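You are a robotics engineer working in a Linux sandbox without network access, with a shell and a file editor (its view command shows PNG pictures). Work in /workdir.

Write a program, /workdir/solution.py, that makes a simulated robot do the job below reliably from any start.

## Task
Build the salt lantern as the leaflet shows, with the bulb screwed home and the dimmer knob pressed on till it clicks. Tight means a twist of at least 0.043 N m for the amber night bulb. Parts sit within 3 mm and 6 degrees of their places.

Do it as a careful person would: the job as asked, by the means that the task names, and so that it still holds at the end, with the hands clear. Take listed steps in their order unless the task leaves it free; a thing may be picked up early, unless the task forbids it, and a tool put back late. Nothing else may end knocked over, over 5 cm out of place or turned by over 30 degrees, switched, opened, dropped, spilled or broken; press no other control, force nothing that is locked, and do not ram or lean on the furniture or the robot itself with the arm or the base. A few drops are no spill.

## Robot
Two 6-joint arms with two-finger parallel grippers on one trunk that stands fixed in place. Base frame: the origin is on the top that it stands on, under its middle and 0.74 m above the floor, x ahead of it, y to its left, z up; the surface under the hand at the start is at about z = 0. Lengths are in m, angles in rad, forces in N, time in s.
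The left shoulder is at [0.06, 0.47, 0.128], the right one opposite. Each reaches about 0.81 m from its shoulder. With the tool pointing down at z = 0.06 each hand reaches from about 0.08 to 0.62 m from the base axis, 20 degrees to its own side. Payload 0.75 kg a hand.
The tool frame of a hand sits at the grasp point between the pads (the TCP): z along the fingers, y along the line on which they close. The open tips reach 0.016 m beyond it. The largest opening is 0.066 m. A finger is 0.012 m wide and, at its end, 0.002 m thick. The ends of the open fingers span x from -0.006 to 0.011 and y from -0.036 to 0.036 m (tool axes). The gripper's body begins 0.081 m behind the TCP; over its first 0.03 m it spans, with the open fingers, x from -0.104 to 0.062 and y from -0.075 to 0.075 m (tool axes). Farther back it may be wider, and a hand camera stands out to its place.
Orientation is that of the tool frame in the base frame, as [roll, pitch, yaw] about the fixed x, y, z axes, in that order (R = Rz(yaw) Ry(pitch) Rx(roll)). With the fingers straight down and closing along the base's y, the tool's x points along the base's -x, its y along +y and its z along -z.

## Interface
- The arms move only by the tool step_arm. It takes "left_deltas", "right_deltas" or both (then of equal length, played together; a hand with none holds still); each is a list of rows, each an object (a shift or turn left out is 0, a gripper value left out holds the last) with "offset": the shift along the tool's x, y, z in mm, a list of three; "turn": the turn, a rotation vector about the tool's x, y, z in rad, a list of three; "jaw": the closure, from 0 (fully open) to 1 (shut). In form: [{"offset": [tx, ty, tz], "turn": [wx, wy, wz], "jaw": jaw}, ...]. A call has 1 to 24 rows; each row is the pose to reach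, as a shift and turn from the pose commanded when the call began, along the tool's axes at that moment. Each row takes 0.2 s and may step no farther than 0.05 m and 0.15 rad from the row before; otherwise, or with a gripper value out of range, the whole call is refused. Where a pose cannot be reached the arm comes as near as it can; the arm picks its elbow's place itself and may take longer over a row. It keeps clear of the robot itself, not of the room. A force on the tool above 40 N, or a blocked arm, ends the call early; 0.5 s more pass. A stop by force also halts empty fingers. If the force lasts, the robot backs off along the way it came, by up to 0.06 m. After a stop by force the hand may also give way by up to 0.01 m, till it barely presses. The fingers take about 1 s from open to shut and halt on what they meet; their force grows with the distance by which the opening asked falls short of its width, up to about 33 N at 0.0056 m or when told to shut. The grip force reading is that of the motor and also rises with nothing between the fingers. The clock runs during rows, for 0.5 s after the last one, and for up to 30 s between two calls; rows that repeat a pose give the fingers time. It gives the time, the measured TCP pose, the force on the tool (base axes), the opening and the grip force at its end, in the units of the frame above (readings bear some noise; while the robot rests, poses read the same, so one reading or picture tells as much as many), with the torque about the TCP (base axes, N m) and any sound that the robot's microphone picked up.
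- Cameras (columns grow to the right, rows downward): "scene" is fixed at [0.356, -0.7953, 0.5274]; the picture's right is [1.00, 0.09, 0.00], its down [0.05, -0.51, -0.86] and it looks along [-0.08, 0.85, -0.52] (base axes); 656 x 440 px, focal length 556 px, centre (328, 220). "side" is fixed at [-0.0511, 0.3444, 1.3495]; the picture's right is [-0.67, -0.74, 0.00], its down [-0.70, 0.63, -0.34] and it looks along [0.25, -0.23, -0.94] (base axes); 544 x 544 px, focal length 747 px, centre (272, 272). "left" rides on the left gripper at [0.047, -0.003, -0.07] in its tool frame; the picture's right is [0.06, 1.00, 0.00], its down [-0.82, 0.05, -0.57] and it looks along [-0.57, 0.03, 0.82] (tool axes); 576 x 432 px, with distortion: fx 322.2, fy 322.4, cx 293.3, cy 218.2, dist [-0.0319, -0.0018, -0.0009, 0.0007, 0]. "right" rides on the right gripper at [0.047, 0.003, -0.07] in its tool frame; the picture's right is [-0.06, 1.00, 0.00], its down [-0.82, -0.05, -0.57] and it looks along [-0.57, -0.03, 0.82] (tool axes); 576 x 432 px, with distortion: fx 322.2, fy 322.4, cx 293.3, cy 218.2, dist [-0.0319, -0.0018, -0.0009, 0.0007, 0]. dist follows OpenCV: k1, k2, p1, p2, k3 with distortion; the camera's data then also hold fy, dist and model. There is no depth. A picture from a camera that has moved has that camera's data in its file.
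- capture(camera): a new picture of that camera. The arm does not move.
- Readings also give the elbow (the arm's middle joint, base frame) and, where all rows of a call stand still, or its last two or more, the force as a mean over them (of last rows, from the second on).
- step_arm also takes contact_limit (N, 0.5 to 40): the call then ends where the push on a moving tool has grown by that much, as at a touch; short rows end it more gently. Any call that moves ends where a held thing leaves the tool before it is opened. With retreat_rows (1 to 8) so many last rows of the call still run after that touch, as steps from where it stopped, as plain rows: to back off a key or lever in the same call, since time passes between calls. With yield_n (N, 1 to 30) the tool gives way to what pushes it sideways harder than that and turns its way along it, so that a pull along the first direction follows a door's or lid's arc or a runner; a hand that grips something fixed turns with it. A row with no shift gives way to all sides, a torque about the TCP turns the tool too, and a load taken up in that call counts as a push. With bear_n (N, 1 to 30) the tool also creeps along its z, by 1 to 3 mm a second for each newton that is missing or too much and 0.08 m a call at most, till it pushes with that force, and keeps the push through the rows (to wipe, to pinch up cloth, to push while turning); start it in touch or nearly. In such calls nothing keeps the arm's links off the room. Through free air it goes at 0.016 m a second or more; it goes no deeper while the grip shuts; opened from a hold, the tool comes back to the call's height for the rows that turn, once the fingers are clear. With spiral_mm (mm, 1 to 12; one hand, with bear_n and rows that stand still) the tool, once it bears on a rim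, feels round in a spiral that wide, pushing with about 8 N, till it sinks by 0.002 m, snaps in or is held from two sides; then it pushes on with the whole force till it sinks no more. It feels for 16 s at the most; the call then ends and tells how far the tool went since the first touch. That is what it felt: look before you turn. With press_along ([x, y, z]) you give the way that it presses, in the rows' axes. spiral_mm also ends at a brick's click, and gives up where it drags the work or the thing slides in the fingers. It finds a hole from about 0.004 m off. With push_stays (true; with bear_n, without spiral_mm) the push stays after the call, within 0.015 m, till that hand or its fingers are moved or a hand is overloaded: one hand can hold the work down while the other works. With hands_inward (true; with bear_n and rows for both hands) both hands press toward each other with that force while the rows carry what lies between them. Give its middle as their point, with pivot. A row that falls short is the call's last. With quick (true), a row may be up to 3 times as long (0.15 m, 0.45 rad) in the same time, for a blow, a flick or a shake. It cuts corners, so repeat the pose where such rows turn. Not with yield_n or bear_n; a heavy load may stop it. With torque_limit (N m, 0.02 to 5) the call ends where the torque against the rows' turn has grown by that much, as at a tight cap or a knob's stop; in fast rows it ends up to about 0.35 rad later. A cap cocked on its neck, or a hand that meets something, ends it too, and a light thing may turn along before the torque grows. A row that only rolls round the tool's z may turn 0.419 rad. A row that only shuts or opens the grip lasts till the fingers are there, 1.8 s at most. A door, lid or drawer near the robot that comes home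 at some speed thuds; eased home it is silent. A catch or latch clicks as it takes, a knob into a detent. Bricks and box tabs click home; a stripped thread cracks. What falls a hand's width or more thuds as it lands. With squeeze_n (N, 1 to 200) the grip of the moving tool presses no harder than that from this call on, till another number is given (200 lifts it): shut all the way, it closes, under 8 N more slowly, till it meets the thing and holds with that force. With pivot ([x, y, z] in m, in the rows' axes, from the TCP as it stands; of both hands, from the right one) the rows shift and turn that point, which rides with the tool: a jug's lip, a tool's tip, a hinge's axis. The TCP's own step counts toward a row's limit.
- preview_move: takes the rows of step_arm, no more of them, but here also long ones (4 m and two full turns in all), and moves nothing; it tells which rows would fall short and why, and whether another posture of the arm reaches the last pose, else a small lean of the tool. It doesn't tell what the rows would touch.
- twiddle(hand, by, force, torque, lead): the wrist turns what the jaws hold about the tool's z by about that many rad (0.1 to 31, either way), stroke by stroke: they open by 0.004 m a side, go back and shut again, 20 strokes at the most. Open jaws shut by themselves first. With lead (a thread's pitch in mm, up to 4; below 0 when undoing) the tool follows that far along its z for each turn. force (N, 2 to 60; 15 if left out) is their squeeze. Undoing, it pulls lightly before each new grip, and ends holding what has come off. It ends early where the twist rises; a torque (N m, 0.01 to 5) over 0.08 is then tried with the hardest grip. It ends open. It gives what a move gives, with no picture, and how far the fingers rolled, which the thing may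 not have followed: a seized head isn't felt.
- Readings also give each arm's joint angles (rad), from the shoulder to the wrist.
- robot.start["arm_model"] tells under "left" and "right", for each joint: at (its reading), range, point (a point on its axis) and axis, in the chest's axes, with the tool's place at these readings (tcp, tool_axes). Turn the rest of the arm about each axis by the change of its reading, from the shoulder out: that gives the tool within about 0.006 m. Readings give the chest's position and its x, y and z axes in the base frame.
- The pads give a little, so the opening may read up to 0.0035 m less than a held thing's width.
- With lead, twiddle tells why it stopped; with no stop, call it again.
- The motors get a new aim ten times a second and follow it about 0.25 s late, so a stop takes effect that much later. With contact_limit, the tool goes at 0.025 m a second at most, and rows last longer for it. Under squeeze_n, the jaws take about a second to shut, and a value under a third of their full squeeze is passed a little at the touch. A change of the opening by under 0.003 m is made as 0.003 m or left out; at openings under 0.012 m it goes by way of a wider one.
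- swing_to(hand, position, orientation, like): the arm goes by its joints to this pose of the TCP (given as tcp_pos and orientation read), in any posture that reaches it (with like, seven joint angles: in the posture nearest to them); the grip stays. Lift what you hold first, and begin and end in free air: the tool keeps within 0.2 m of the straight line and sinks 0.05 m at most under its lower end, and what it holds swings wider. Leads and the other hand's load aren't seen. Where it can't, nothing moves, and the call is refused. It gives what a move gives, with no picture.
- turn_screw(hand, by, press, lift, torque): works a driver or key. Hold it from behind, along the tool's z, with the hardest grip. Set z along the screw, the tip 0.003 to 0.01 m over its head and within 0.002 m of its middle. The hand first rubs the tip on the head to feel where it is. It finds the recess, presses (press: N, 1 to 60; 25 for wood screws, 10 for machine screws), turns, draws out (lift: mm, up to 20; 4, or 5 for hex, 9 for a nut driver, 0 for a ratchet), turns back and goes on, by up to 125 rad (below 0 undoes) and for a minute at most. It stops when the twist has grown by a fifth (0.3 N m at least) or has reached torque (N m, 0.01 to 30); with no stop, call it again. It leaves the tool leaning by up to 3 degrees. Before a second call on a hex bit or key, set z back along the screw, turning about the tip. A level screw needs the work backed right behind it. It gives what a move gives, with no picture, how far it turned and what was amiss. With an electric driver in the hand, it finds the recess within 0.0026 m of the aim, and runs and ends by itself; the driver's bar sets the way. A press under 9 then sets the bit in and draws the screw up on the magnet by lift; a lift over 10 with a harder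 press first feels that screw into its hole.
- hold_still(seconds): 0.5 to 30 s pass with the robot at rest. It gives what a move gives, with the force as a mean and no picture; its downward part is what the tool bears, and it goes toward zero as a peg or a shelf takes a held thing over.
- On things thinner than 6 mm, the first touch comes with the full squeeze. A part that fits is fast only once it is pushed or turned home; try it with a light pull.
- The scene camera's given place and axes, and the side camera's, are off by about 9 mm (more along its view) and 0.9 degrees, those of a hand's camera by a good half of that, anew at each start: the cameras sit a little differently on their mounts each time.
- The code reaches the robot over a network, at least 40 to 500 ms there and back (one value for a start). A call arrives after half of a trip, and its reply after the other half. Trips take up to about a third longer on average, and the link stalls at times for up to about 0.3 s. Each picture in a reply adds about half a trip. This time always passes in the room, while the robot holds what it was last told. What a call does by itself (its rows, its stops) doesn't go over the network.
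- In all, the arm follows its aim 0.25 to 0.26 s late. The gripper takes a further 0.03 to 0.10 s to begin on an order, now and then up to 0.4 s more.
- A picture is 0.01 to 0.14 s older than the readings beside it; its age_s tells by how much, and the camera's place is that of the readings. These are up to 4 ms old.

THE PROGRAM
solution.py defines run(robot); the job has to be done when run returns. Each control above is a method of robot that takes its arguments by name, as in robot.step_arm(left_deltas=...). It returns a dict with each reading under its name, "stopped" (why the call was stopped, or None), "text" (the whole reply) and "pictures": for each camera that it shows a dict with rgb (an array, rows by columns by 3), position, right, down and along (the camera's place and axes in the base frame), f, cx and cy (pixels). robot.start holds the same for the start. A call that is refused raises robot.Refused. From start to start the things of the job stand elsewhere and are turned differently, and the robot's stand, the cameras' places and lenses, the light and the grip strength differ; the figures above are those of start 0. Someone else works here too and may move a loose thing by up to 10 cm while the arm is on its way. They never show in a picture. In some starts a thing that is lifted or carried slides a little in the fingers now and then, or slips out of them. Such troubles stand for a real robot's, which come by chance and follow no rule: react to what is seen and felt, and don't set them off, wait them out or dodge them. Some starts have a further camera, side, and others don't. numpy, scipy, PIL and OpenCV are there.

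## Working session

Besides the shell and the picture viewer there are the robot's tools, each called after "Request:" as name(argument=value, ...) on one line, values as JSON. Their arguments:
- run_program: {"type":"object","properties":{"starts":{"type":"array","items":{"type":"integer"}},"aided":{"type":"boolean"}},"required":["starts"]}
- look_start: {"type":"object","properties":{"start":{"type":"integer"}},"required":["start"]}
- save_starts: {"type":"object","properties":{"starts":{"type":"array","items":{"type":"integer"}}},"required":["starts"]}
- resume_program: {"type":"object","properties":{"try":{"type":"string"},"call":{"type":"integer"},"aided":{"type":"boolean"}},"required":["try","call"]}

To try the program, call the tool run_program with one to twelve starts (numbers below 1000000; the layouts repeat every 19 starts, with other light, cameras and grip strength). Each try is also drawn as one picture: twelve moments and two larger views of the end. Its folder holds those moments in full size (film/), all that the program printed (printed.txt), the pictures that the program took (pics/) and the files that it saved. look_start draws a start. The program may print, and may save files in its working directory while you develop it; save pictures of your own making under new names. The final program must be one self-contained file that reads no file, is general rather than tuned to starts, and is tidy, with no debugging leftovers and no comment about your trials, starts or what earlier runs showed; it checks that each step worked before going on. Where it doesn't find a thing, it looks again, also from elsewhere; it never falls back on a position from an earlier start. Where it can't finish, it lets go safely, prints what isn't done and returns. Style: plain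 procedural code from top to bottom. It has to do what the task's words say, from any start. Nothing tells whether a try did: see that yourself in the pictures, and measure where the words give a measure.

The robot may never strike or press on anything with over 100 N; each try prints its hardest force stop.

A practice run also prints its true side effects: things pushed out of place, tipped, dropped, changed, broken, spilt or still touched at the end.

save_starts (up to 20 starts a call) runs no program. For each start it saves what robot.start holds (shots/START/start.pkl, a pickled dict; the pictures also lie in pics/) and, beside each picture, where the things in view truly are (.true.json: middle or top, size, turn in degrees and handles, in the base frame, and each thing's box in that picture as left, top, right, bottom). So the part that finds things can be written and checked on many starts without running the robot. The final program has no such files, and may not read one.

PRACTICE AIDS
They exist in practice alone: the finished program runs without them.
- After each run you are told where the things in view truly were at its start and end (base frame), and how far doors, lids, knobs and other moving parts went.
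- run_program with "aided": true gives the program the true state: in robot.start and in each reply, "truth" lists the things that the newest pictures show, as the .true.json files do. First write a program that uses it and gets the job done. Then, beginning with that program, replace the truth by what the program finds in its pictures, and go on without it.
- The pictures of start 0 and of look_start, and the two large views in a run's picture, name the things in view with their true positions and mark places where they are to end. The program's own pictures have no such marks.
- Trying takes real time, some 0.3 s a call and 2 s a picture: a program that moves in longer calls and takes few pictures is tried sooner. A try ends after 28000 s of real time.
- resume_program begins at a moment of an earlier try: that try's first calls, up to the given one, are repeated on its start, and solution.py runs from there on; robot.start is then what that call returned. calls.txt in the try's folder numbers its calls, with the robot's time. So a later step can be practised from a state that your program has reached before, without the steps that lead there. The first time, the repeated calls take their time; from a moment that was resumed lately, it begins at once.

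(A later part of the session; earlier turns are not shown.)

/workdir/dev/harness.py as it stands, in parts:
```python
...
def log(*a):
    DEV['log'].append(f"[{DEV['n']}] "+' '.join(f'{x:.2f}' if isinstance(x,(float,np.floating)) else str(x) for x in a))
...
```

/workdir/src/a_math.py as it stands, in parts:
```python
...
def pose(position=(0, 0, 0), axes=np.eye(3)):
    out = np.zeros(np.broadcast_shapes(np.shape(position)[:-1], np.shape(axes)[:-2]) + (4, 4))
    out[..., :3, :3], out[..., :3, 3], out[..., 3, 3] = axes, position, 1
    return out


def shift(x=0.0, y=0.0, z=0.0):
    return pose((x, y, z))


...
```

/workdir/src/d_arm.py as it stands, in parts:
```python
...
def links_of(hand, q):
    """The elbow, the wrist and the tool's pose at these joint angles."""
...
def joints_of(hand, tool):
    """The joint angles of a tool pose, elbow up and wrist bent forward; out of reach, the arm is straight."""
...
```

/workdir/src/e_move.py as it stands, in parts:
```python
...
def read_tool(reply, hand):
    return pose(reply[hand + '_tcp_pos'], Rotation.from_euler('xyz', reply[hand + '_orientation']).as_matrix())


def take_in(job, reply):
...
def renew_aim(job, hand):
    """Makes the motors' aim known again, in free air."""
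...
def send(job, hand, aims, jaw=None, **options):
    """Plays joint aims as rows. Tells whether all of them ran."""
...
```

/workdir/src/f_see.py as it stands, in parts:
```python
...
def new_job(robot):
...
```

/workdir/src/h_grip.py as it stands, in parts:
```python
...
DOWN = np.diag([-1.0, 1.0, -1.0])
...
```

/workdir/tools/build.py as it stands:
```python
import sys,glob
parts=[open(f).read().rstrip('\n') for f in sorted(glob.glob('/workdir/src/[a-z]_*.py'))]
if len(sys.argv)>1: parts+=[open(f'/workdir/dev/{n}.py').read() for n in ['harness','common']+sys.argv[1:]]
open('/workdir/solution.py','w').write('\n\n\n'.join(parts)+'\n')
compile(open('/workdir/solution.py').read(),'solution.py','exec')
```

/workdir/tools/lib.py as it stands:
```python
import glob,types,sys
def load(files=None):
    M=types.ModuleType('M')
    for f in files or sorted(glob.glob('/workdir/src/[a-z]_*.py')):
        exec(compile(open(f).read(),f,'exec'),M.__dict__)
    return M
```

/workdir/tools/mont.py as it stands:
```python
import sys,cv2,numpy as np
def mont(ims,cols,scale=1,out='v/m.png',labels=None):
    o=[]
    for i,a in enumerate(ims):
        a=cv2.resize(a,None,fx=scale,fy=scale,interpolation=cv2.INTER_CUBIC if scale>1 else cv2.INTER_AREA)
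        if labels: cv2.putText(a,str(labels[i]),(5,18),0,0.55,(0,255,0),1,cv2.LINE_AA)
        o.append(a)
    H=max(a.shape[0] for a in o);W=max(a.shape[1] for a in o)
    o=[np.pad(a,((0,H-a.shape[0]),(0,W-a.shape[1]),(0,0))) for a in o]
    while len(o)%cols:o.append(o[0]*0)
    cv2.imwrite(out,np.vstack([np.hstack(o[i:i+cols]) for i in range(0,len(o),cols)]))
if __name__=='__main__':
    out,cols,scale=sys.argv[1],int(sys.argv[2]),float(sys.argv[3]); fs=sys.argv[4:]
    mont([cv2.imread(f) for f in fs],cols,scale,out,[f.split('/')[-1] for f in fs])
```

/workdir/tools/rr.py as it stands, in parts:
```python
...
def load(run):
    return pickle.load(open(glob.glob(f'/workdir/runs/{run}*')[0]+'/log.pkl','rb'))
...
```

Request:
run_program(starts=[1], aided=true)

```text
start 1: the program ran to its end; ended at 141 s after 70 calls; force stops 0; side effects: none; picture: runs/016_start1/film.png
truly, at the start (base frame, m): lantern plinth middle [0.304, 0.042, 0.034], turned 12.0 degrees; brass reflector middle [0.218, -0.157, 0.012], turned -29.0 degrees; grooved post middle [0.371, -0.1, 0.069], turned -90.0 degrees; grooved post middle [0.371, -0.17, 0.069], turned -90.0 degrees; grooved post middle [0.441, -0.1, 0.069], turned -90.0 degrees; grooved post middle [0.441, -0.17, 0.069], turned -90.0 degrees; salt tile middle [0.281, 0.225, 0.056], turned -90.0 degrees; salt tile middle [0.331, 0.225, 0.056], turned -90.0 degrees; salt tile middle [0.381, 0.225, 0.056], turned -90.0 degrees; salt tile middle [0.431, 0.225, 0.056], turned -90.0 degrees; lantern roof middle [0.336, 0.385, 0.026], turned -90.0 degrees; salt dome middle [0.237, -0.296, 0.027], turned -46.0 degrees; amber night bulb middle [0.434, -0.283, 0.019], turned 44.0 degrees; brass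 dimmer knob middle [0.488, -0.254, 0.014], turned -160.0 degrees; project board middle [0.356, 0.05, 0.011], turned -90.0 degrees; lantern leaflet middle [0.618, 0.028, 0.133], turned -90.0 degrees
truly, at the end (base frame, m): lantern plinth middle [0.304, 0.042, 0.034], turned 12.0 degrees; brass reflector middle [0.218, -0.157, 0.012], turned -29.0 degrees; grooved post middle [0.371, -0.1, 0.069], turned -90.0 degrees; grooved post middle [0.371, -0.17, 0.069], turned -90.0 degrees; grooved post middle [0.441, -0.1, 0.069], turned -90.0 degrees; grooved post middle [0.441, -0.17, 0.069], turned -90.0 degrees; salt tile middle [0.281, 0.225, 0.056], turned -90.0 degrees; salt tile middle [0.331, 0.225, 0.056], turned -90.0 degrees; salt tile middle [0.381, 0.225, 0.056], turned -90.0 degrees; salt tile middle [0.431, 0.225, 0.056], turned -90.0 degrees; lantern roof middle [0.336, 0.385, 0.026], turned -90.0 degrees; salt dome middle [0.237, -0.296, 0.027], turned -46.0 degrees; amber night bulb middle [0.434, -0.283, 0.019], turned 44.0 degrees; brass dimmer knob middle [0.488, -0.254, 0.014], turned -160.0 degrees; project board middle [0.356, 0.05, 0.011], turned -90.0 degrees; lantern leaflet middle [0.618, 0.028, 0.133], turned -90.0 degrees
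```

```bash
cd /workdir; cut -c1-150 runs/016_start1/log.txt
```

```text
[3] run1 q-g [-4.4, 3.1, 5.0, -0.6, 0.1, -1.2] tcp [1.3, -2.1, -3.4] [1.0, 0.7, 1.2] [0.03, 0.02, 0.0]
[4] run1 q-g [0.4, 4.4, 5.2, -4.3, -1.5, 1.3] tcp [0.6, -0.4, -4.1] [-0.6, 0.0, 1.9] [0.0, -0.03, -0.02]
[5] run1 q-g [5.2, 7.0, 3.9, -5.2, -3.1, 3.9] tcp [-0.1, 1.9, -4.9] [-0.4, -1.0, -0.3] [0.01, -0.06, 0.0]
[6] run1 q-g [-0.7, 6.8, 8.9, -3.1, 0.5, 3.4] tcp [0.4, -1.0, -6.8] [-1.9, -1.3, -1.0] [0.06, -0.03, 0.0]
[7] run1 q-g [-1.4, 1.1, 6.7, -0.9, -2.4, -0.7] tcp [0.4, -0.9, -2.8] [0.0, 1.6, 0.0] [0.03, -0.12, 0.0]
[8] run1 q-g [-0.1, -0.3, 7.6, -4.2, 0.2, -1.2] tcp [-0.3, -1.3, -2.7] [-0.8, -1.1, 0.6] [0.05, -0.04, -0.01]
[9] run1 q-g [-5.2, 9.1, -6.5, -4.6, 7.5, -5.6] tcp [2.7, -2.6, -3.0] [-1.1, 0.2, 0.4] [0.01, -0.05, 0.02]
[10] run3 q-g [-3.5, 6.3, -3.1, -7.2, 1.6, -1.1] tcp [2.7, -2.1, -2.4] [0.3, -0.2, 1.5] [0.01, -0.04, 0.02]
[11] run3 q-g [-3.0, 9.4, -4.5, -4.5, 4.0, 0.4] tcp [2.4, -1.4, -3.6] [-1.0, 0.1, 1.0] [0.03, -0.09, 0.0]
[12] run3 q-g [-1.1, 9.7, -6.3, -5.9, 3.2, 1.8] tcp [2.3, -0.6, -3.1] [-0.8, -2.1, 0.0] [0.05, -0.08, 0.0]
[13] run3 q-g [-1.2, 0.3, 13.9, -6.4, -6.8, 0.9] tcp [0.8, -1.8, -4.8] [0.8, 0.3, 1.4] [-0.07, 0.04, 0.0]
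[14] run3 q-g [-4.3, 5.9, 6.0, -1.4, 4.4, -3.9] tcp [0.9, -2.5, -5.5] [0.7, 0.5, 0.4] [0.0, 0.0, 0.0]
[15] run3 q-g [-3.2, 4.9, 0.2, -1.7, 2.3, 0.2] tcp [1.4, -1.5, -2.8] [-0.1, -0.1, 0.4] [0.0, -0.07, -0.01]
[16] run3 q-g [-2.6, 2.7, 4.6, -6.0, -3.9, -0.9] tcp [2.0, -1.8, -2.9] [0.0, 0.6, 0.8] [-0.02, -0.02, -0.05]
[17] run12 q-g [-1.9, 2.0, 8.2, -2.8, -3.6, 0.7] tcp [0.9, -1.3, -3.8] [0.0, -0.3, 2.5] [-0.01, -0.04, -0.01]
[18] run12 q-g [-4.4, 3.5, 7.0, 2.2, -2.4, -1.1] tcp [1.2, -1.5, -4.1] [-0.7, -0.9, 1.7] [-0.06, -0.01, 0.0]
[19] run12 q-g [-5.5, 3.6, 10.6, -0.1, -5.9, -2.8] tcp [2.0, -2.2, -5.3] [-0.6, -1.1, 0.4] [0.01, -0.09, -0.02]
[20] run12 q-g [-1.8, 3.3, 3.4, -2.8, -2.9, 0.5] tcp [1.4, -0.9, -2.8] [1.1, -0.2, 2.1] [0.01, -0.04, 0.01]
[21] run12 q-g [-4.4, 7.3, 4.3, 1.5, 1.3, -0.2] tcp [1.4, -1.5, -5.4] [-1.2, 0.3, -1.4] [0.0, -0.08, -0.01]
[22] run12 q-g [-4.0, 3.1, 6.2, -0.6, -3.9, -1.5] tcp [1.7, -1.6, -3.6] [0.4, 0.3, 1.8] [-0.06, -0.02, -0.03]
[23] run12 q-g [-2.4, 9.7, -5.7, -6.1, 4.9, 0.9] tcp [2.4, -1.4, -3.4] [-0.7, 0.2, -0.3] [0.04, -0.08, -0.03]
[24] still q-g [-3.2, 9.5, -4.0, -3.8, 4.1, 0.4] tcp [2.3, -1.4, -3.8] [-0.2, 0.0, 0.4] [0.02, -0.05, 0.01]
[25] still q-g [-2.5, 9.6, -3.5, -6.1, 4.2, 0.9] tcp [2.3, -1.5, -4.1] [0.1, 0.1, 0.4] [0.02, -0.04, -0.02]
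[26] still q-g [-2.9, 10.8, -4.5, -4.6, 5.4, 1.0] tcp [2.3, -1.4, -4.4] [-0.7, 0.5, 0.7] [0.03, -0.05, 0.01]
[27] still q-g [-2.2, 10.8, -3.9, -6.2, 6.2, 1.7] tcp [2.1, -1.5, -4.7] [-1.6, -0.2, 1.0] [0.03, -0.07, -0.01]
[28] still q-g [-1.9, 10.4, -2.3, -6.3, 4.9, 1.9] tcp [2.0, -1.4, -5.0] [-0.2, 0.1, 1.0] [0.01, 0.0, -0.01]
[29] j0 0.6 q-g [-2.8, 11.9, -3.5, -4.6, 6.0, 1.5] tcp [2.2, -1.4, -5.4] [0.9, 1.1, 0.8] [-0.04, 0.02, 0.0]
[30] j0 1.2 q-g [-2.4, 12.1, 3.4, -4.8, 5.4, 0.4] tcp [1.5, -1.7, -7.9] [1.8, 1.9, 1.0] [-0.07, 0.05, 0.0]
[31] j0 1.8 q-g [-2.3, 11.4, 5.4, -4.8, 4.0, 0.4] tcp [1.4, -1.7, -8.2] [1.1, 0.8, 1.8] [-0.07, 0.06, -0.02]
[32] j0 2.4 q-g [0.9, 11.7, 5.3, -5.5, 3.6, 2.6] tcp [0.6, -0.4, -8.3] [0.3, -0.6, 0.4] [-0.06, 0.02, 0.01]
[33] j0 3.0 q-g [0.6, 12.6, 4.2, -4.4, 4.6, 1.6] tcp [0.6, -0.3, -8.4] [0.2, -0.4, -0.1] [-0.03, 0.01, 0.03]
[34] j0 3.6 q-g [0.8, 12.6, 4.8, -4.4, 4.0, 1.7] tcp [0.6, -0.2, -8.6] [-0.6, -0.4, 0.1] [0.0, 0.0, -0.02]
[35] j0 4.2 q-g [3.3, 10.9, 6.8, -5.2, 3.5, 4.1] tcp [-0.4, 0.5, -8.4] [-1.4, -0.8, -1.0] [0.02, -0.02, -0.02]
[36] j0 4.8 q-g [3.5, 11.2, 6.4, -5.3, 3.6, 4.3] tcp [-0.4, 0.6, -8.4] [-0.9, -0.5, -0.5] [0.05, -0.04, -0.04]
[37] j0 5.4 q-g [3.0, 11.9, 4.8, -2.8, 6.2, 1.4] tcp [-0.7, 0.7, -8.3] [-3.7, -2.3, -1.7] [0.06, -0.09, 0.0]
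[38] j0 6.0 q-g [3.2, 12.1, 4.4, -2.9, 6.3, 1.6] tcp [-0.7, 0.8, -8.3] [-0.2, 0.4, 0.1] [0.0, -0.05, 0.0]
[39] j0 6.6 q-g [3.4, 12.4, 4.0, -2.9, 6.4, 1.8] tcp [-0.7, 0.9, -8.3] [-1.6, -2.2, -2.0] [0.01, -0.06, 0.0]
[40] j0 7.2 q-g [3.6, 12.7, 3.1, -3.0, 6.9, 2.0] tcp [-0.7, 1.0, -8.2] [-2.4, -1.5, -1.3] [0.04, -0.07, 0.0]
[41] j0 7.8 q-g [3.6, 12.7, 3.1, -3.0, 6.9, 2.0] tcp [-0.7, 1.0, -8.2] [1.1, -0.6, 0.0] [-0.01, -0.04, -0.03]
[42] j0 8.4 q-g [3.9, 13.1, 2.8, -3.1, 6.8, 2.4] tcp [-0.7, 1.2, -8.3] [-0.4, -0.6, -0.1] [-0.01, -0.01, 0.01]
[43] j4 1.0 q-g [4.1, 13.3, 2.9, -3.2, 6.5, 2.5] tcp [-0.7, 1.3, -8.4] [-0.5, 0.0, 0.3] [0.03, -0.04, -0.04]
[44] j4 2.0 q-g [4.0, 13.1, 3.2, -2.5, 6.6, 0.4] tcp [-0.8, 1.3, -8.4] [-0.5, -0.2, -0.5] [-0.01, 0.0, 0.03]
[45] j4 3.0 q-g [4.1, 13.3, 3.3, -2.5, 6.3, 0.6] tcp [-0.8, 1.4, -8.5] [-0.4, -0.6, -0.6] [0.02, -0.02, 0.0]
[46] j4 4.0 q-g [5.1, 12.7, 4.8, -2.8, 5.3, 1.4] tcp [-1.1, 1.7, -8.7] [1.7, 1.3, 0.3] [-0.06, 0.03, 0.0]
[47] j4 5.0 q-g [5.7, 13.8, 3.8, -4.4, 6.6, 2.1] tcp [-1.1, 1.7, -9.0] [1.9, 2.4, 1.5] [-0.03, 0.04, 0.0]
[48] j4 6.0 q-g [5.2, 14.5, 2.8, -2.9, 8.2, 2.1] tcp [-1.2, 1.7, -9.1] [2.9, 1.1, 0.7] [-0.07, -0.02, 0.0]
[49] j4 7.0 q-g [5.2, 13.7, 9.4, -2.2, 4.5, 2.1] tcp [-1.5, 1.7, -10.8] [2.3, 2.0, 2.0] [-0.02, 0.06, -0.01]
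[50] j4 8.0 q-g [5.4, 12.8, 11.2, -2.3, 3.1, -0.0] tcp [-1.6, 1.7, -10.9] [2.8, 0.9, 1.8] [-0.03, 0.03, 0.0]
[51] j4 9.0 q-g [5.5, 12.3, 12.7, -2.3, 2.1, 0.0] tcp [-1.7, 1.7, -11.1] [2.4, 0.5, 1.8] [-0.05, 0.03, 0.01]
[52] j4 10.0 q-g [5.9, 12.1, 12.3, -1.5, 8.5, -1.3] tcp [-2.9, 1.3, -11.2] [-2.4, -1.3, -1.9] [0.01, -0.09, -0.04]
[53] j4 11.0 q-g [6.1, 12.5, 11.0, -1.6, 9.4, -1.1] tcp [-2.9, 1.4, -11.0] [-1.9, -2.0, -1.6] [0.02, -0.11, -0.02]
[54] j4 12.0 q-g [6.1, 12.7, 10.0, -1.6, 10.2, -1.0] tcp [-2.9, 1.4, -10.8] [-2.0, -1.1, -1.8] [0.01, -0.05, -0.02]
[55] j4 13.0 q-g [6.1, 14.0, 3.6, -2.4, 17.3, -0.1] tcp [-3.1, 1.1, -9.7] [-2.4, -1.3, -1.4] [0.05, -0.01, 0.0]
[56] j4 14.0 q-g [5.7, 13.1, 5.1, -0.8, 15.3, -0.8] tcp [-3.1, 1.2, -9.6] [-0.6, -0.5, -0.2] [-0.07, 0.02, 0.04]
[57] j1 0.6 q-g [5.7, 13.0, 5.6, -0.8, 14.9, -0.8] tcp [-3.1, 1.2, -9.7] [-1.5, -0.7, -0.4] [-0.05, -0.03, -0.01]
[58] j1 1.2 q-g [5.7, 13.6, 4.7, -0.9, 15.3, -0.7] tcp [-3.0, 1.3, -9.7] [-1.1, -2.0, -0.3] [-0.06, 0.02, 0.02]
[59] j1 1.8 q-g [6.1, 13.6, 4.7, -1.7, 14.5, -0.6] tcp [-2.9, 1.4, -9.7] [0.4, 0.2, 0.9] [-0.07, 0.03, 0.04]
[60] j1 2.4 q-g [5.8, 14.1, 4.7, -0.9, 14.8, -0.7] tcp [-2.9, 1.4, -9.9] [1.2, 0.3, 1.7] [-0.05, 0.06, 0.01]
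[61] j1 3.0 q-g [6.0, 14.3, 4.3, -0.9, 14.9, -0.5] tcp [-2.9, 1.5, -9.9] [-1.5, -1.2, -0.8] [-0.03, 0.04, -0.01]
[62] j1 3.6 q-g [6.3, 14.3, 4.4, -1.7, 14.2, -0.4] tcp [-2.8, 1.6, -9.9] [-2.4, -1.3, -0.6] [-0.01, 0.03, 0.02]
[63] j1 4.2 q-g [6.3, 14.4, 3.9, -1.7, 14.5, -0.3] tcp [-2.8, 1.6, -9.8] [-1.8, -1.4, -0.4] [-0.01, 0.03, -0.02]
[64] j1 4.8 q-g [6.4, 14.1, 4.9, -1.7, 11.0, -0.9] tcp [-2.4, 1.9, -9.8] [1.2, 0.9, 0.5] [-0.07, 0.05, -0.02]
[65] j1 5.4 q-g [6.1, 14.5, 5.3, -0.9, 11.0, -1.1] tcp [-2.4, 1.9, -10.1] [0.1, 0.9, 2.1] [-0.06, 0.08, -0.01]
[66] j1 6.0 q-g [6.1, 14.3, 6.3, -0.9, 10.2, -1.2] tcp [-2.4, 1.9, -10.3] [-0.5, -0.6, 1.4] [-0.05, 0.05, 0.01]
[67] j1 6.6 q-g [6.2, 13.7, 8.3, -0.9, 8.8, -1.2] tcp [-2.5, 1.9, -10.6] [0.6, 0.1, 0.9] [-0.07, 0.05, -0.01]
[68] j1 7.2 q-g [6.2, 13.5, 9.2, -0.9, 8.1, -1.3] tcp [-2.5, 1.9, -10.8] [0.4, 1.2, 0.8] [-0.07, 0.07, 0.0]
[69] j1 7.8 q-g [6.0, 20.2, 3.9, 1.8, 15.8, -1.5] tcp [-2.7, 2.3, -12.8] [-4.1, -2.8, -2.6] [0.02, -0.07, -0.02]
[70] j1 8.4 q-g [6.2, 20.6, 2.6, 1.7, 16.7, -1.2] tcp [-2.7, 2.4, -12.6] [-4.7, -2.7, -2.4] [0.01, -0.07, -0.03]
[70] END cpu 0.63
```

View /workdir/v/a.png

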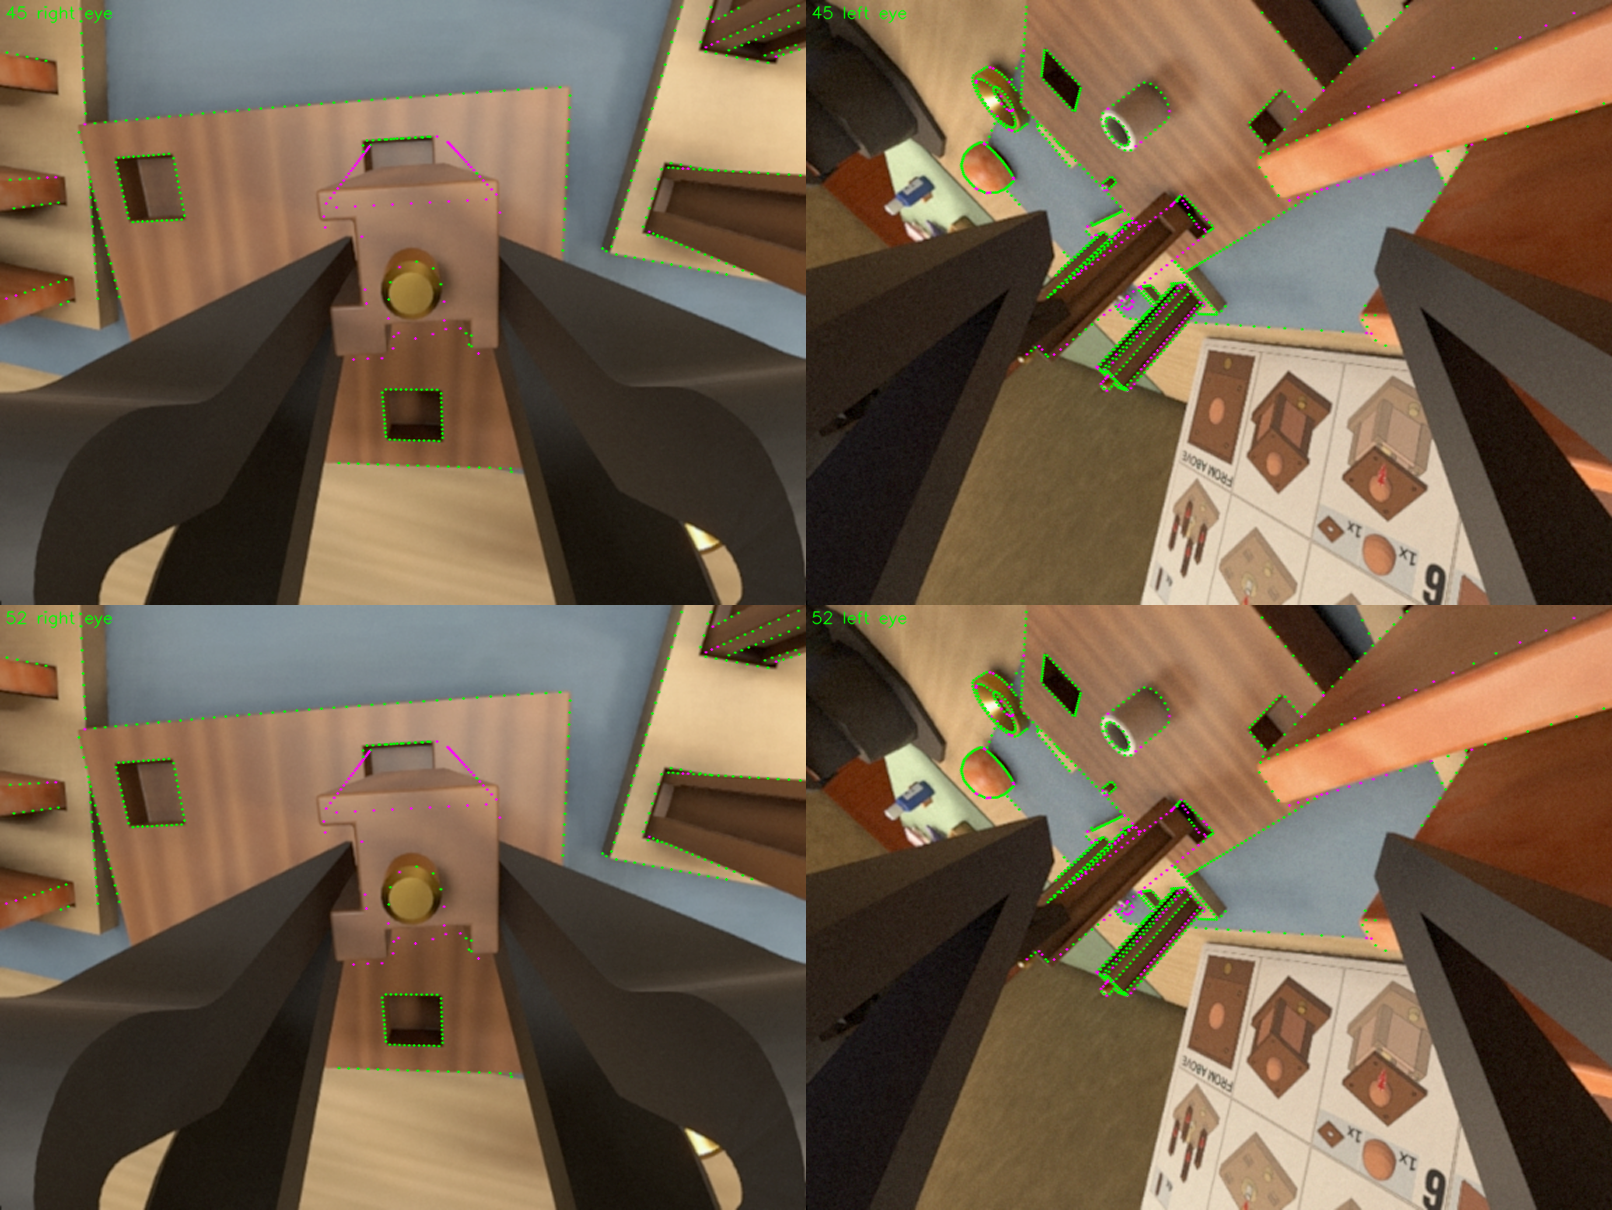

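```bash
cd /workdir; cat > /tmp/a.py <<'EOF'
import sys;sys.path.insert(0,'tools')
from rr import *
D=load('016_start1');g=np.array([0.6,0.35,1.0,0.1,1.45,0.8])
print(D['calls'][2][3]['text'])
for n,name,kw,r in D['calls'][22:]:
    ja=np.array(r['right_joint angles']);q=joints_of('right',read_tool(r,'right'))
    print(n,r['time'],((np.delete(ja,2)-g)*1e3).round(0).tolist(),((q-g)*1e3).round(0).tolist(),r['right_tcp_pos'],r['right_elbow'])
EOF
python3 /tmp/a.py | cut -c1-200
```

```text
time: 6.4
left_tcp_pos: [0.3149, 0.1594, 0.2268]
left_orientation: [3.129, -0.009, 3.136]
left_force: [-0.1, -0.5, 1.0]
left_mean force: [0.61, -0.56, 0.31]
left_wrist_torque: [0.01, -0.03, -0.01]
left_finger_gap: 0.066
left_gripper_force: 0.1
left_joint angles: [0.885, 0.155, 0.0, 1.379, 0.0, 1.625, 0.88]
left_elbow: [0.1271, 0.389, 0.4149]
right_tcp_pos: [0.4778, -0.1631, 0.2644]
right_orientation: [2.831, 0.159, 2.918]
right_force: [1.0, 0.7, 1.2]
right_mean force: [0.52, 0.28, 1.25]
right_wrist_torque: [0.03, 0.02, 0.0]
right_finger_gap: 0.066
right_gripper_force: 0.1
right_joint angles: [0.595, 0.353, 0.0, 1.005, 0.099, 1.45, 0.799]
right_elbow: [0.1919, -0.3799, 0.389]
right joints allow a turn about the tool's z of: [2.269, -3.84]
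chest position: [-0.0001, -0.0001, 0.1282]
chest axes: [[1.0, 0.0, 0.0], [0.0, 1.0, 0.0], [0.0, 0.0, 1.0]]
23 76.5 [-3.0, 10.0, -5.0, -6.0, 6.0, -1.0] [-2.0, 10.0, -6.0, -6.0, 5.0, 1.0] [0.4789, -0.1624, 0.2644] [0.1929, -0.3791, 0.3879]
24 77.9 [-3.0, 10.0, -5.0, -4.0, 6.0, -1.0] [-3.0, 9.0, -4.0, -4.0, 4.0, 0.0] [0.4788, -0.1624, 0.264] [0.1941, -0.379, 0.3881]
25 79.2 [-3.0, 11.0, -5.0, -4.0, 6.0, -1.0] [-2.0, 10.0, -4.0, -6.0, 4.0, 1.0] [0.4788, -0.1625, 0.2637] [0.1941, -0.379, 0.3881]
26 80.6 [-3.0, 11.0, -3.0, -4.0, 6.0, -1.0] [-3.0, 11.0, -5.0, -5.0, 5.0, 1.0] [0.4788, -0.1624, 0.2634] [0.1941, -0.379, 0.3881]
27 82.0 [-3.0, 11.0, -3.0, -4.0, 6.0, -1.0] [-2.0, 11.0, -4.0, -6.0, 6.0, 2.0] [0.4786, -0.1625, 0.2631] [0.1941, -0.379, 0.3881]
28 83.3 [-3.0, 11.0, -3.0, -4.0, 6.0, -1.0] [-2.0, 10.0, -2.0, -6.0, 5.0, 2.0] [0.4785, -0.1624, 0.2628] [0.1941, -0.379, 0.3881]
29 84.8 [-3.0, 11.0, -3.0, -4.0, 6.0, -1.0] [-3.0, 12.0, -4.0, -5.0, 6.0, 1.0] [0.4787, -0.1624, 0.2624] [0.1941, -0.379, 0.3881]
30 86.1 [-1.0, 11.0, 4.0, -4.0, 4.0, -1.0] [-2.0, 12.0, 3.0, -5.0, 5.0, 0.0] [0.478, -0.1627, 0.2599] [0.1941, -0.379, 0.3881]
31 87.5 [-1.0, 11.0, 5.0, -4.0, 4.0, -1.0] [-2.0, 11.0, 5.0, -5.0, 4.0, 0.0] [0.4779, -0.1627, 0.2596] [0.1941, -0.379, 0.3881]
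32 88.9 [0.0, 11.0, 5.0, -4.0, 4.0, 1.0] [1.0, 12.0, 5.0, -5.0, 4.0, 3.0] [0.4771, -0.1614, 0.2595] [0.1941, -0.379, 0.3881]
33 90.2 [0.0, 11.0, 5.0, -4.0, 4.0, 1.0] [1.0, 13.0, 4.0, -4.0, 5.0, 2.0] [0.4771, -0.1613, 0.2594] [0.1941, -0.379, 0.3881]
34 91.6 [0.0, 11.0, 5.0, -4.0, 4.0, 1.0] [1.0, 13.0, 5.0, -4.0, 4.0, 2.0] [0.4771, -0.1612, 0.2592] [0.1941, -0.379, 0.3881]
35 93.0 [4.0, 11.0, 5.0, -4.0, 4.0, 3.0] [3.0, 11.0, 7.0, -5.0, 3.0, 4.0] [0.4761, -0.1605, 0.2594] [0.193, -0.3779, 0.3869]
36 94.4 [4.0, 13.0, 5.0, -4.0, 4.0, 3.0] [3.0, 11.0, 6.0, -5.0, 4.0, 4.0] [0.4761, -0.1604, 0.2594] [0.193, -0.3779, 0.3869]
37 95.8 [4.0, 13.0, 5.0, -4.0, 6.0, 1.0] [3.0, 12.0, 5.0, -3.0, 6.0, 1.0] [0.4758, -0.1603, 0.2595] [0.193, -0.3779, 0.3869]
38 97.2 [4.0, 13.0, 5.0, -4.0, 6.0, 1.0] [3.0, 12.0, 4.0, -3.0, 6.0, 2.0] [0.4758, -0.1602, 0.2595] [0.193, -0.3779, 0.3869]
39 98.6 [4.0, 13.0, 4.0, -4.0, 6.0, 1.0] [3.0, 12.0, 4.0, -3.0, 6.0, 2.0] [0.4758, -0.1601, 0.2595] [0.194, -0.3783, 0.3871]
40 100.0 [4.0, 13.0, 4.0, -2.0, 7.0, 1.0] [4.0, 13.0, 3.0, -3.0, 7.0, 2.0] [0.4758, -0.16, 0.2596] [0.194, -0.3783, 0.3871]
41 101.4 [4.0, 13.0, 4.0, -2.0, 7.0, 1.0] [4.0, 13.0, 3.0, -3.0, 7.0, 2.0] [0.4758, -0.16, 0.2596] [0.194, -0.3783, 0.3871]
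42 102.8 [4.0, 13.0, 4.0, -2.0, 7.0, 1.0] [4.0, 13.0, 3.0, -3.0, 7.0, 2.0] [0.4758, -0.1598, 0.2595] [0.194, -0.3783, 0.3871]
43 104.1 [4.0, 13.0, 4.0, -2.0, 7.0, 1.0] [4.0, 13.0, 3.0, -3.0, 6.0, 3.0] [0.4758, -0.1597, 0.2594] [0.194, -0.3783, 0.3871]
44 105.5 [4.0, 13.0, 4.0, -2.0, 7.0, 1.0] [4.0, 13.0, 3.0, -2.0, 7.0, 0.0] [0.4757, -0.1597, 0.2594] [0.194, -0.3783, 0.3871]
45 106.9 [4.0, 13.0, 4.0, -2.0, 7.0, 1.0] [4.0, 13.0, 3.0, -3.0, 6.0, 1.0] [0.4757, -0.1596, 0.2593] [0.194, -0.3783, 0.3871]
46 108.2 [6.0, 13.0, 4.0, -2.0, 7.0, 1.0] [5.0, 13.0, 5.0, -3.0, 5.0, 1.0] [0.4754, -0.1593, 0.2591] [0.1928, -0.3781, 0.387]
47 109.6 [6.0, 13.0, 5.0, -2.0, 6.0, 1.0] [6.0, 14.0, 4.0, -4.0, 7.0, 2.0] [0.4754, -0.1593, 0.2588] [0.1928, -0.3781, 0.387]
48 111.0 [6.0, 13.0, 5.0, -2.0, 6.0, 1.0] [5.0, 14.0, 3.0, -3.0, 8.0, 2.0] [0.4753, -0.1593, 0.2587] [0.1928, -0.3781, 0.387]
49 112.3 [6.0, 13.0, 11.0, -2.0, 4.0, 1.0] [5.0, 14.0, 9.0, -2.0, 4.0, 2.0] [0.475, -0.1593, 0.257] [0.1928, -0.3781, 0.387]
50 113.7 [6.0, 13.0, 12.0, -2.0, 4.0, 1.0] [5.0, 13.0, 11.0, -2.0, 3.0, -0.0] [0.4749, -0.1593, 0.2569] [0.1928, -0.3781, 0.387]
51 115.0 [6.0, 13.0, 12.0, -2.0, 4.0, 1.0] [6.0, 12.0, 13.0, -2.0, 2.0, 0.0] [0.4748, -0.1593, 0.2567] [0.1928, -0.3781, 0.387]
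52 116.4 [6.0, 13.0, 11.0, -1.0, 9.0, -2.0] [6.0, 12.0, 12.0, -2.0, 9.0, -1.0] [0.4736, -0.1597, 0.2566] [0.1928, -0.3781, 0.387]
53 117.8 [6.0, 13.0, 11.0, -1.0, 11.0, -2.0] [6.0, 12.0, 11.0, -2.0, 9.0, -1.0] [0.4736, -0.1596, 0.2568] [0.1928, -0.3781, 0.387]
54 119.2 [6.0, 13.0, 11.0, -1.0, 11.0, -2.0] [6.0, 13.0, 10.0, -2.0, 10.0, -1.0] [0.4736, -0.1596, 0.257] [0.1928, -0.3781, 0.387]
55 120.5 [6.0, 13.0, 5.0, -1.0, 18.0, -2.0] [6.0, 14.0, 4.0, -2.0, 17.0, -0.0] [0.4734, -0.1599, 0.2581] [0.1928, -0.3781, 0.387]
56 121.9 [6.0, 13.0, 4.0, -1.0, 18.0, -2.0] [6.0, 13.0, 5.0, -1.0, 15.0, -1.0] [0.4734, -0.1598, 0.2582] [0.1928, -0.3781, 0.387]
57 123.3 [6.0, 13.0, 4.0, -1.0, 18.0, -2.0] [6.0, 13.0, 6.0, -1.0, 15.0, -1.0] [0.4734, -0.1598, 0.2581] [0.1928, -0.3781, 0.387]
58 124.6 [6.0, 13.0, 4.0, -1.0, 18.0, -2.0] [6.0, 14.0, 5.0, -1.0, 15.0, -1.0] [0.4735, -0.1597, 0.2581] [0.1928, -0.3781, 0.387]
59 126.0 [6.0, 13.0, 5.0, -1.0, 16.0, -2.0] [6.0, 14.0, 5.0, -2.0, 14.0, -1.0] [0.4736, -0.1596, 0.2581] [0.1928, -0.3781, 0.387]
60 127.4 [6.0, 13.0, 5.0, -1.0, 16.0, -2.0] [6.0, 14.0, 5.0, -1.0, 15.0, -1.0] [0.4736, -0.1596, 0.2579] [0.1929, -0.3769, 0.3869]
61 128.8 [6.0, 15.0, 4.0, -1.0, 16.0, -2.0] [6.0, 14.0, 4.0, -1.0, 15.0, -1.0] [0.4736, -0.1595, 0.2579] [0.1942, -0.3771, 0.3869]
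62 130.2 [6.0, 15.0, 4.0, -1.0, 16.0, -2.0] [6.0, 14.0, 4.0, -2.0, 14.0, -0.0] [0.4737, -0.1594, 0.2579] [0.1942, -0.3771, 0.3869]
63 131.6 [6.0, 15.0, 4.0, -1.0, 16.0, -2.0] [6.0, 14.0, 4.0, -2.0, 15.0, -0.0] [0.4737, -0.1594, 0.258] [0.1942, -0.3771, 0.3869]
64 132.9 [6.0, 15.0, 4.0, -1.0, 13.0, -2.0] [6.0, 14.0, 5.0, -2.0, 11.0, -1.0] [0.4741, -0.1591, 0.258] [0.1942, -0.3771, 0.3869]
65 134.3 [6.0, 15.0, 5.0, -1.0, 13.0, -2.0] [6.0, 14.0, 5.0, -1.0, 11.0, -1.0] [0.4741, -0.1591, 0.2577] [0.1942, -0.3771, 0.3869]
66 135.7 [6.0, 15.0, 5.0, -1.0, 13.0, -2.0] [6.0, 14.0, 6.0, -1.0, 10.0, -1.0] [0.4741, -0.1591, 0.2575] [0.1942, -0.3771, 0.3869]
67 137.1 [6.0, 15.0, 5.0, -1.0, 11.0, -2.0] [6.0, 14.0, 8.0, -1.0, 9.0, -1.0] [0.474, -0.1591, 0.2572] [0.1942, -0.3771, 0.3869]
68 138.4 [6.0, 15.0, 7.0, -1.0, 11.0, -2.0] [6.0, 13.0, 9.0, -1.0, 8.0, -1.0] [0.474, -0.1591, 0.257] [0.1942, -0.3771, 0.3869]
69 139.8 [6.0, 22.0, 0.0, 1.0, 20.0, -1.0] [6.0, 20.0, 4.0, 2.0, 16.0, -2.0] [0.4738, -0.1587, 0.255] [0.195, -0.3761, 0.3862]
70 141.2 [6.0, 22.0, -2.0, 1.0, 20.0, -1.0] [6.0, 21.0, 3.0, 2.0, 17.0, -1.0] [0.4738, -0.1586, 0.2552] [0.195, -0.3761, 0.3862]
```

```bash
cd /workdir; cat > dev/e6.py <<'EOF'
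def experiment(robot):
    job=new_job(robot);hand='right';arm=job[hand];renew_aim(job,hand)
    G=pose((.42,-.47,.24),DOWN);g=joints_of(hand,G)
    def swing(q):
        T=links_of(hand,q)[2];take_in(job,robot.swing_to(hand=hand,position=T[:3,3].tolist(),like=job['reply'][hand+'_joint angles'],orientation=Rotation.from_matrix(T[:3,:3]).as_euler('xyz').tolist()));arm['aim']=q
    def say(l): log(l,((arm['q']-g)*1e3).round(0).astype(int).tolist(),((links_of(hand,arm['q'])[2]-G)[:3,3]*1e3).round(1).tolist(),np.round(job['reply'].get(hand+'_mean force',0),1),job['reply']['time'])
    back=g-np.array([20,45,35,15,15,15])*1e-3
    for k in range(7): swing(back);swing(g);say('swing')
    for k in range(26):
        a=arm['aim'].copy();a[5]+=1e-3;send(job,hand,[a]*3);say(f'j5 {k+1}')
    a=arm['aim'];b=a-np.array([0,0,0,0,0,.05])
    for k in range(6): send(job,hand,[b]*3+[a]*4);say('cyc5')
    for k in range(22):
        a=joints_of(hand,shift(y=.2e-3)@links_of(hand,arm['aim'])[2]);send(job,hand,[a]*3);say(f'y {.2*(k+1):.1f}')
EOF
python3 tools/build.py e6
```

```text
(no output)
```

Request:
run_program(starts=[1], aided=true)

```text
start 1: the program ran to its end; ended at 96 s after 69 calls; force stops 0; side effects: none; picture: runs/017_start1/film.png
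truly, at the start (base frame, m): lantern plinth middle [0.304, 0.042, 0.034], turned 12.0 degrees; brass reflector middle [0.218, -0.157, 0.012], turned -29.0 degrees; grooved post middle [0.371, -0.1, 0.069], turned -90.0 degrees; grooved post middle [0.371, -0.17, 0.069], turned -90.0 degrees; grooved post middle [0.441, -0.1, 0.069], turned -90.0 degrees; grooved post middle [0.441, -0.17, 0.069], turned -90.0 degrees; salt tile middle [0.281, 0.225, 0.056], turned -90.0 degrees; salt tile middle [0.331, 0.225, 0.056], turned -90.0 degrees; salt tile middle [0.381, 0.225, 0.056], turned -90.0 degrees; salt tile middle [0.431, 0.225, 0.056], turned -90.0 degrees; lantern roof middle [0.336, 0.385, 0.026], turned -90.0 degrees; salt dome middle [0.237, -0.296, 0.027], turned -46.0 degrees; amber night bulb middle [0.434, -0.283, 0.019], turned 44.0 degrees; brass dimmer knob middle [0.488, -0.254, 0.014], turned -160.0 degrees; project board middle [0.356, 0.05, 0.011], turned -90.0 degrees; lantern leaflet middle [0.618, 0.028, 0.133], turned -90.0 degrees
truly, at the end (base frame, m): lantern plinth middle [0.304, 0.042, 0.034], turned 12.0 degrees; brass reflector middle [0.218, -0.157, 0.012], turned -29.0 degrees; grooved post middle [0.371, -0.1, 0.069], turned -90.0 degrees; grooved post middle [0.371, -0.17, 0.069], turned -90.0 degrees; grooved post middle [0.441, -0.1, 0.069], turned -90.0 degrees; grooved post middle [0.441, -0.17, 0.069], turned -90.0 degrees; salt tile middle [0.281, 0.225, 0.056], turned -90.0 degrees; salt tile middle [0.331, 0.225, 0.056], turned -90.0 degrees; salt tile middle [0.381, 0.225, 0.056], turned -90.0 degrees; salt tile middle [0.431, 0.225, 0.056], turned -90.0 degrees; lantern roof middle [0.336, 0.385, 0.026], turned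 -90.0 degrees; salt dome middle [0.237, -0.296, 0.027], turned -46.0 degrees; amber night bulb middle [0.434, -0.283, 0.019], turned 44.0 degrees; brass dimmer knob middle [0.488, -0.254, 0.014], turned -160.0 degrees; project board middle [0.356, 0.05, 0.011], turned -90.0 degrees; lantern leaflet middle [0.618, 0.028, 0.133], turned -90.0 degrees
```

```bash
cd /workdir; cut -c1-150 runs/017_start1/log.txt | sed 's/, / /g'
```

```text
[3] swing [0 -2 5 -6 -6 0] [0.2 -1.2 -0.6] 0 4.20
[5] swing [-2 4 -2 -6 -4 -3] [1.5 -2.0 -0.8] 0 6.20
[7] swing [-4 1 1 -2 -6 -5] [1.0 -1.7 -0.6] 0 8.30
[9] swing [-3 2 -2 -4 -1 -4] [0.7 -1.7 -0.3] 0 10.40
[11] swing [-5 1 0 -1 -5 -7] [1.0 -1.9 -0.6] 0 12.40
[13] swing [-4 2 0 -2 -6 -3] [1.4 -1.7 -0.7] 0 14.60
[15] swing [-3 0 3 -4 -6 -4] [0.7 -1.7 -1.0] 0 16.60
[16] j5 1 [-3 0 6 -4 -8 -4] [0.4 -1.7 -1.8] [ 0.6 -0.   1.4] 18.10
[17] j5 2 [-2 1 6 -4 -7 -4] [0.3 -1.6 -2.1] [ 0.1 -0.2  1.2] 19.40
[18] j5 3 [-2 0 8 -4 -8 -4] [0.2 -1.6 -2.5] [-0.1  0.1  0.9] 20.80
[19] j5 4 [-2 6 6 -4 0 7] [-0.4 -1.3 -4.1] [-1.6  0.2 -1. ] 22.20
[20] j5 5 [-2 7 6 -3 2 7] [-0.7 -1.3 -4.1] [-1.4 -0.1 -0.8] 23.60
[21] j5 6 [-1 7 6 -3 2 7] [-0.7 -1.2 -4.1] [-0.5  0.1  0.1] 25.00
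[22] j5 7 [-1 7 6 -4 1 5] [-0.7 -1.2 -4.2] [-0.4 -0.1  0.4] 26.40
[23] j5 8 [-1 7 6 -4 1 5] [-0.7 -1.2 -4.3] [-0.2 -0.1  0.3] 27.80
[24] j5 9 [-1 7 7 -4 1 5] [-0.7 -1.1 -4.4] [-0.1  0.1  0.2] 29.20
[25] j5 10 [-1 7 7 -4 0 5] [-0.7 -1.1 -4.5] [-0.3 -0.2  0.2] 30.60
[26] j5 11 [-1 7 7 -4 0 5] [-0.7 -1.1 -4.5] [-0.2  0.1 -0.5] 32.00
[27] j5 12 [-1 6 9 -1 0 12] [-1.0 -0.8 -4.6] [ 0.1 -0.3  0.6] 33.40
[28] j5 13 [-1 6 9 -1 0 12] [-1.0 -0.8 -4.6] [0.2 0.  0.4] 34.70
[29] j5 14 [-1 7 7 -1 2 12] [-1.0 -0.8 -4.7] [0.4 0.1 0.3] 36.10
[30] j5 15 [-1 6 9 -1 -1 12] [-1.0 -0.8 -4.7] [-1.1 -0.2 -0.1] 37.50
[31] j5 16 [-1 6 8 -1 0 12] [-0.9 -0.7 -4.6] [-1.4  0.  -0.4] 38.90
[32] j5 17 [-1 6 8 -1 0 12] [-0.8 -0.7 -4.6] [-1.   0.2 -0.5] 40.30
[33] j5 18 [-1 7 8 -1 0 12] [-0.7 -0.7 -4.6] [ 0.  -0.1 -0.2] 41.60
[34] j5 19 [-1 6 8 -1 0 12] [-0.8 -0.7 -4.7] [1.2 0.4 1. ] 43.00
[35] j5 20 [-1 6 9 -1 -3 14] [-0.5 -0.7 -4.9] [1.2 0.  1.3] 44.40
[36] j5 21 [-1 7 8 -1 -1 14] [-0.6 -0.7 -5.0] [ 1.1 -0.2  0.6] 45.80
[37] j5 22 [-1 7 9 -1 -2 14] [-0.6 -0.7 -5.1] [1.1 0.2 0.7] 47.20
[38] j5 23 [0 7 9 0 -2 20] [-0.5 -0.2 -5.2] [ 0.9 -0.   0.6] 48.50
[39] j5 24 [0 7 9 0 -2 20] [-0.5 -0.2 -5.3] [ 0.1 -0.1  0.6] 49.90
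[40] j5 25 [0 7 9 0 -2 20] [-0.4 -0.2 -5.3] [0.3 0.2 0.1] 51.30
[41] j5 26 [0 7 9 0 -2 20] [-0.4 -0.2 -5.3] [0.  0.  0.1] 52.70
[42] cyc5 [-1 8 9 1 -1 21] [-0.7 -0.3 -5.4] [ 0.2 -0.1 -0. ] 54.90
[43] cyc5 [-1 7 9 -1 -3 24] [-0.4 -0.5 -5.5] [ 0.8 -0.2  0.6] 57.10
[44] cyc5 [0 7 11 2 -4 19] [-0.5 0.2 -5.7] [1.4 0.5 1. ] 59.20
[45] cyc5 [-2 6 13 1 -5 22] [-0.7 -0.4 -6.1] [0.4 0.4 0.3] 61.50
[46] cyc5 [-1 6 13 -1 -5 23] [-0.7 -0.6 -6.2] [1.4 0.1 0.8] 63.60
[47] cyc5 [-1 6 13 -1 -5 23] [-0.7 -0.7 -6.2] [-0.1 -0.2 -0.2] 65.80
[48] y 0.2 [-1 6 13 -1 -5 23] [-0.7 -0.7 -6.1] [ 0.  -0.1 -0.3] 67.20
[49] y 0.4 [-1 7 12 -1 -5 23] [-0.6 -0.7 -6.1] [-0.1 -0.4  0.3] 68.60
[50] y 0.6 [-1 7 12 -1 -5 25] [-0.5 -0.6 -6.1] [ 0.5 -0.3  0.5] 70.00
[51] y 0.8 [-1 7 12 -1 -5 25] [-0.5 -0.6 -6.2] [ 0.1  0.1 -0.1] 71.30
[52] y 1.0 [-1 7 12 -1 -5 25] [-0.5 -0.6 -6.1] [ 0.2 -0.2 -0.3] 72.80
[53] y 1.2 [-1 7 12 -1 -5 25] [-0.5 -0.5 -6.1] [ 0.1 -0.2 -0.1] 74.10
[54] y 1.4 [0 7 11 -3 -5 25] [-0.4 -0.5 -6.1] [ 0.2 -0.2 -0.4] 75.60
[55] y 1.6 [0 6 13 -3 -7 25] [-0.4 -0.5 -6.0] [ 0.4 -0.1 -0.2] 77.00
[56] y 1.8 [1 6 13 -3 -7 27] [-0.4 -0.4 -6.0] [ 0.1 -0.4 -0.2] 78.40
[57] y 2.0 [4 6 12 -3 -6 28] [-0.5 0.7 -5.7] [-0.3 -0.1 -0.1] 79.80
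[58] y 2.2 [4 6 12 -3 -5 28] [-0.5 0.7 -5.6] [-0.4 -0.1 -0.4] 81.10
[59] y 2.4 [4 6 12 -3 -5 29] [-0.5 0.8 -5.6] [-0.2 -0.4 -0.2] 82.50
[60] y 2.6 [4 6 12 -3 -5 29] [-0.5 0.8 -5.6] [-0.4  0.  -0.3] 83.90
[61] y 2.8 [6 6 12 -3 -5 30] [-0.5 1.5 -5.6] [1.  0.2 0.6] 85.30
[62] y 3.0 [6 6 12 -3 -6 30] [-0.5 1.5 -5.7] [ 0.2 -0.   1. ] 86.60
[63] y 3.2 [6 6 12 -3 -6 30] [-0.5 1.5 -5.7] [ 0.4 -0.4  0.5] 88.00
[64] y 3.4 [9 6 12 -3 -6 33] [-0.4 2.5 -5.7] [ 0.  -0.1 -0. ] 89.30
[65] y 3.6 [9 6 11 -3 -5 33] [-0.4 2.6 -5.6] [-0.   0.2  0.1] 90.70
[66] y 3.8 [9 6 11 -3 -5 33] [-0.4 2.6 -5.6] [-0.2  0.2 -0.3] 92.10
[67] y 4.0 [9 6 11 -3 -5 33] [-0.4 2.6 -5.6] [ 0.1  0.2 -0.2] 93.50
[68] y 4.2 [9 6 11 -3 -5 34] [-0.4 2.7 -5.6] [ 0.3 -0.   0.1] 94.90
[69] y 4.4 [9 6 12 -3 -5 34] [-0.5 2.7 -5.6] [0.5 0.  0.3] 96.30
[69] END cpu 0.73
```

```bash
cd /workdir
cat > /tmp/a.py <<'EOF'
import sys;sys.path.insert(0,'tools')
from rr import *
D=load('015_start0')
for n,name,kw,r in D['calls'][183:190]:
    print(n,name,r.get('time'),r.get('right_tcp_pos'),r.get('right_force'),r.get('right_finger_gap'),r.get('right_gripper_force'),len(kw.get('right_deltas',[])),r.get('stopped'))
print([l for l in D['calls'][186][3]['text'].split('\n') if not l.startswith(('left','right_','chest'))])
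print(np.array([x['offset'] for x in D['calls'][186][2]['right_deltas']])[:7])
EOF
python3 /tmp/a.py | cut -c1-250; python3 tools/rr.py 015_start0 186 194 -c 3 -s 0.9
```

```text
184 step_arm 317.2 [0.3651, -0.186, 0.1116] [2.7, 3.0, 0.0] 0.025 32.9 3 None
185 step_arm 319.3 [0.3651, -0.1864, 0.1397] [0.5, -0.2, -2.2] 0.025 32.8 7 None
186 capture None None None None None 0 None
187 step_arm 321.8 [0.3521, -0.1883, 0.1718] [-1.2, -2.4, -0.5] 0.0 22.6 24 stopped in row 5 (right hand): the held thing left the tool; the commanded pose is now the measured one
188 swing_to 322.7 [0.3522, -0.1878, 0.1699] [-0.6, -0.6, 0.8] 0.0 22.7 0 None
189 step_arm 328.7 [0.2947, -0.0428, 0.2888] [-2.4, -4.4, -3.2] 0.0 22.5 24 None
190 step_arm 333.0 [0.2973, 0.0687, 0.1506] [-0.9, -1.3, -0.5] 0.0 22.7 18 None
['time: 321.8', "right joints allow a turn about the tool's z of: [3.491, -2.443]", 'stopped in row 5 (right hand): the held thing left the tool; the commanded pose is now the measured one']
[[  9.2  10.1  -5.8]
 [ 19.6  15.5 -17.8]
 [ 14.1  14.6 -19.4]
 [  8.7  13.8 -21. ]
 [  3.   14.6 -27.8]
 [ -2.5  15.5 -34.6]
 [ -7.9  16.6 -41.5]]
```

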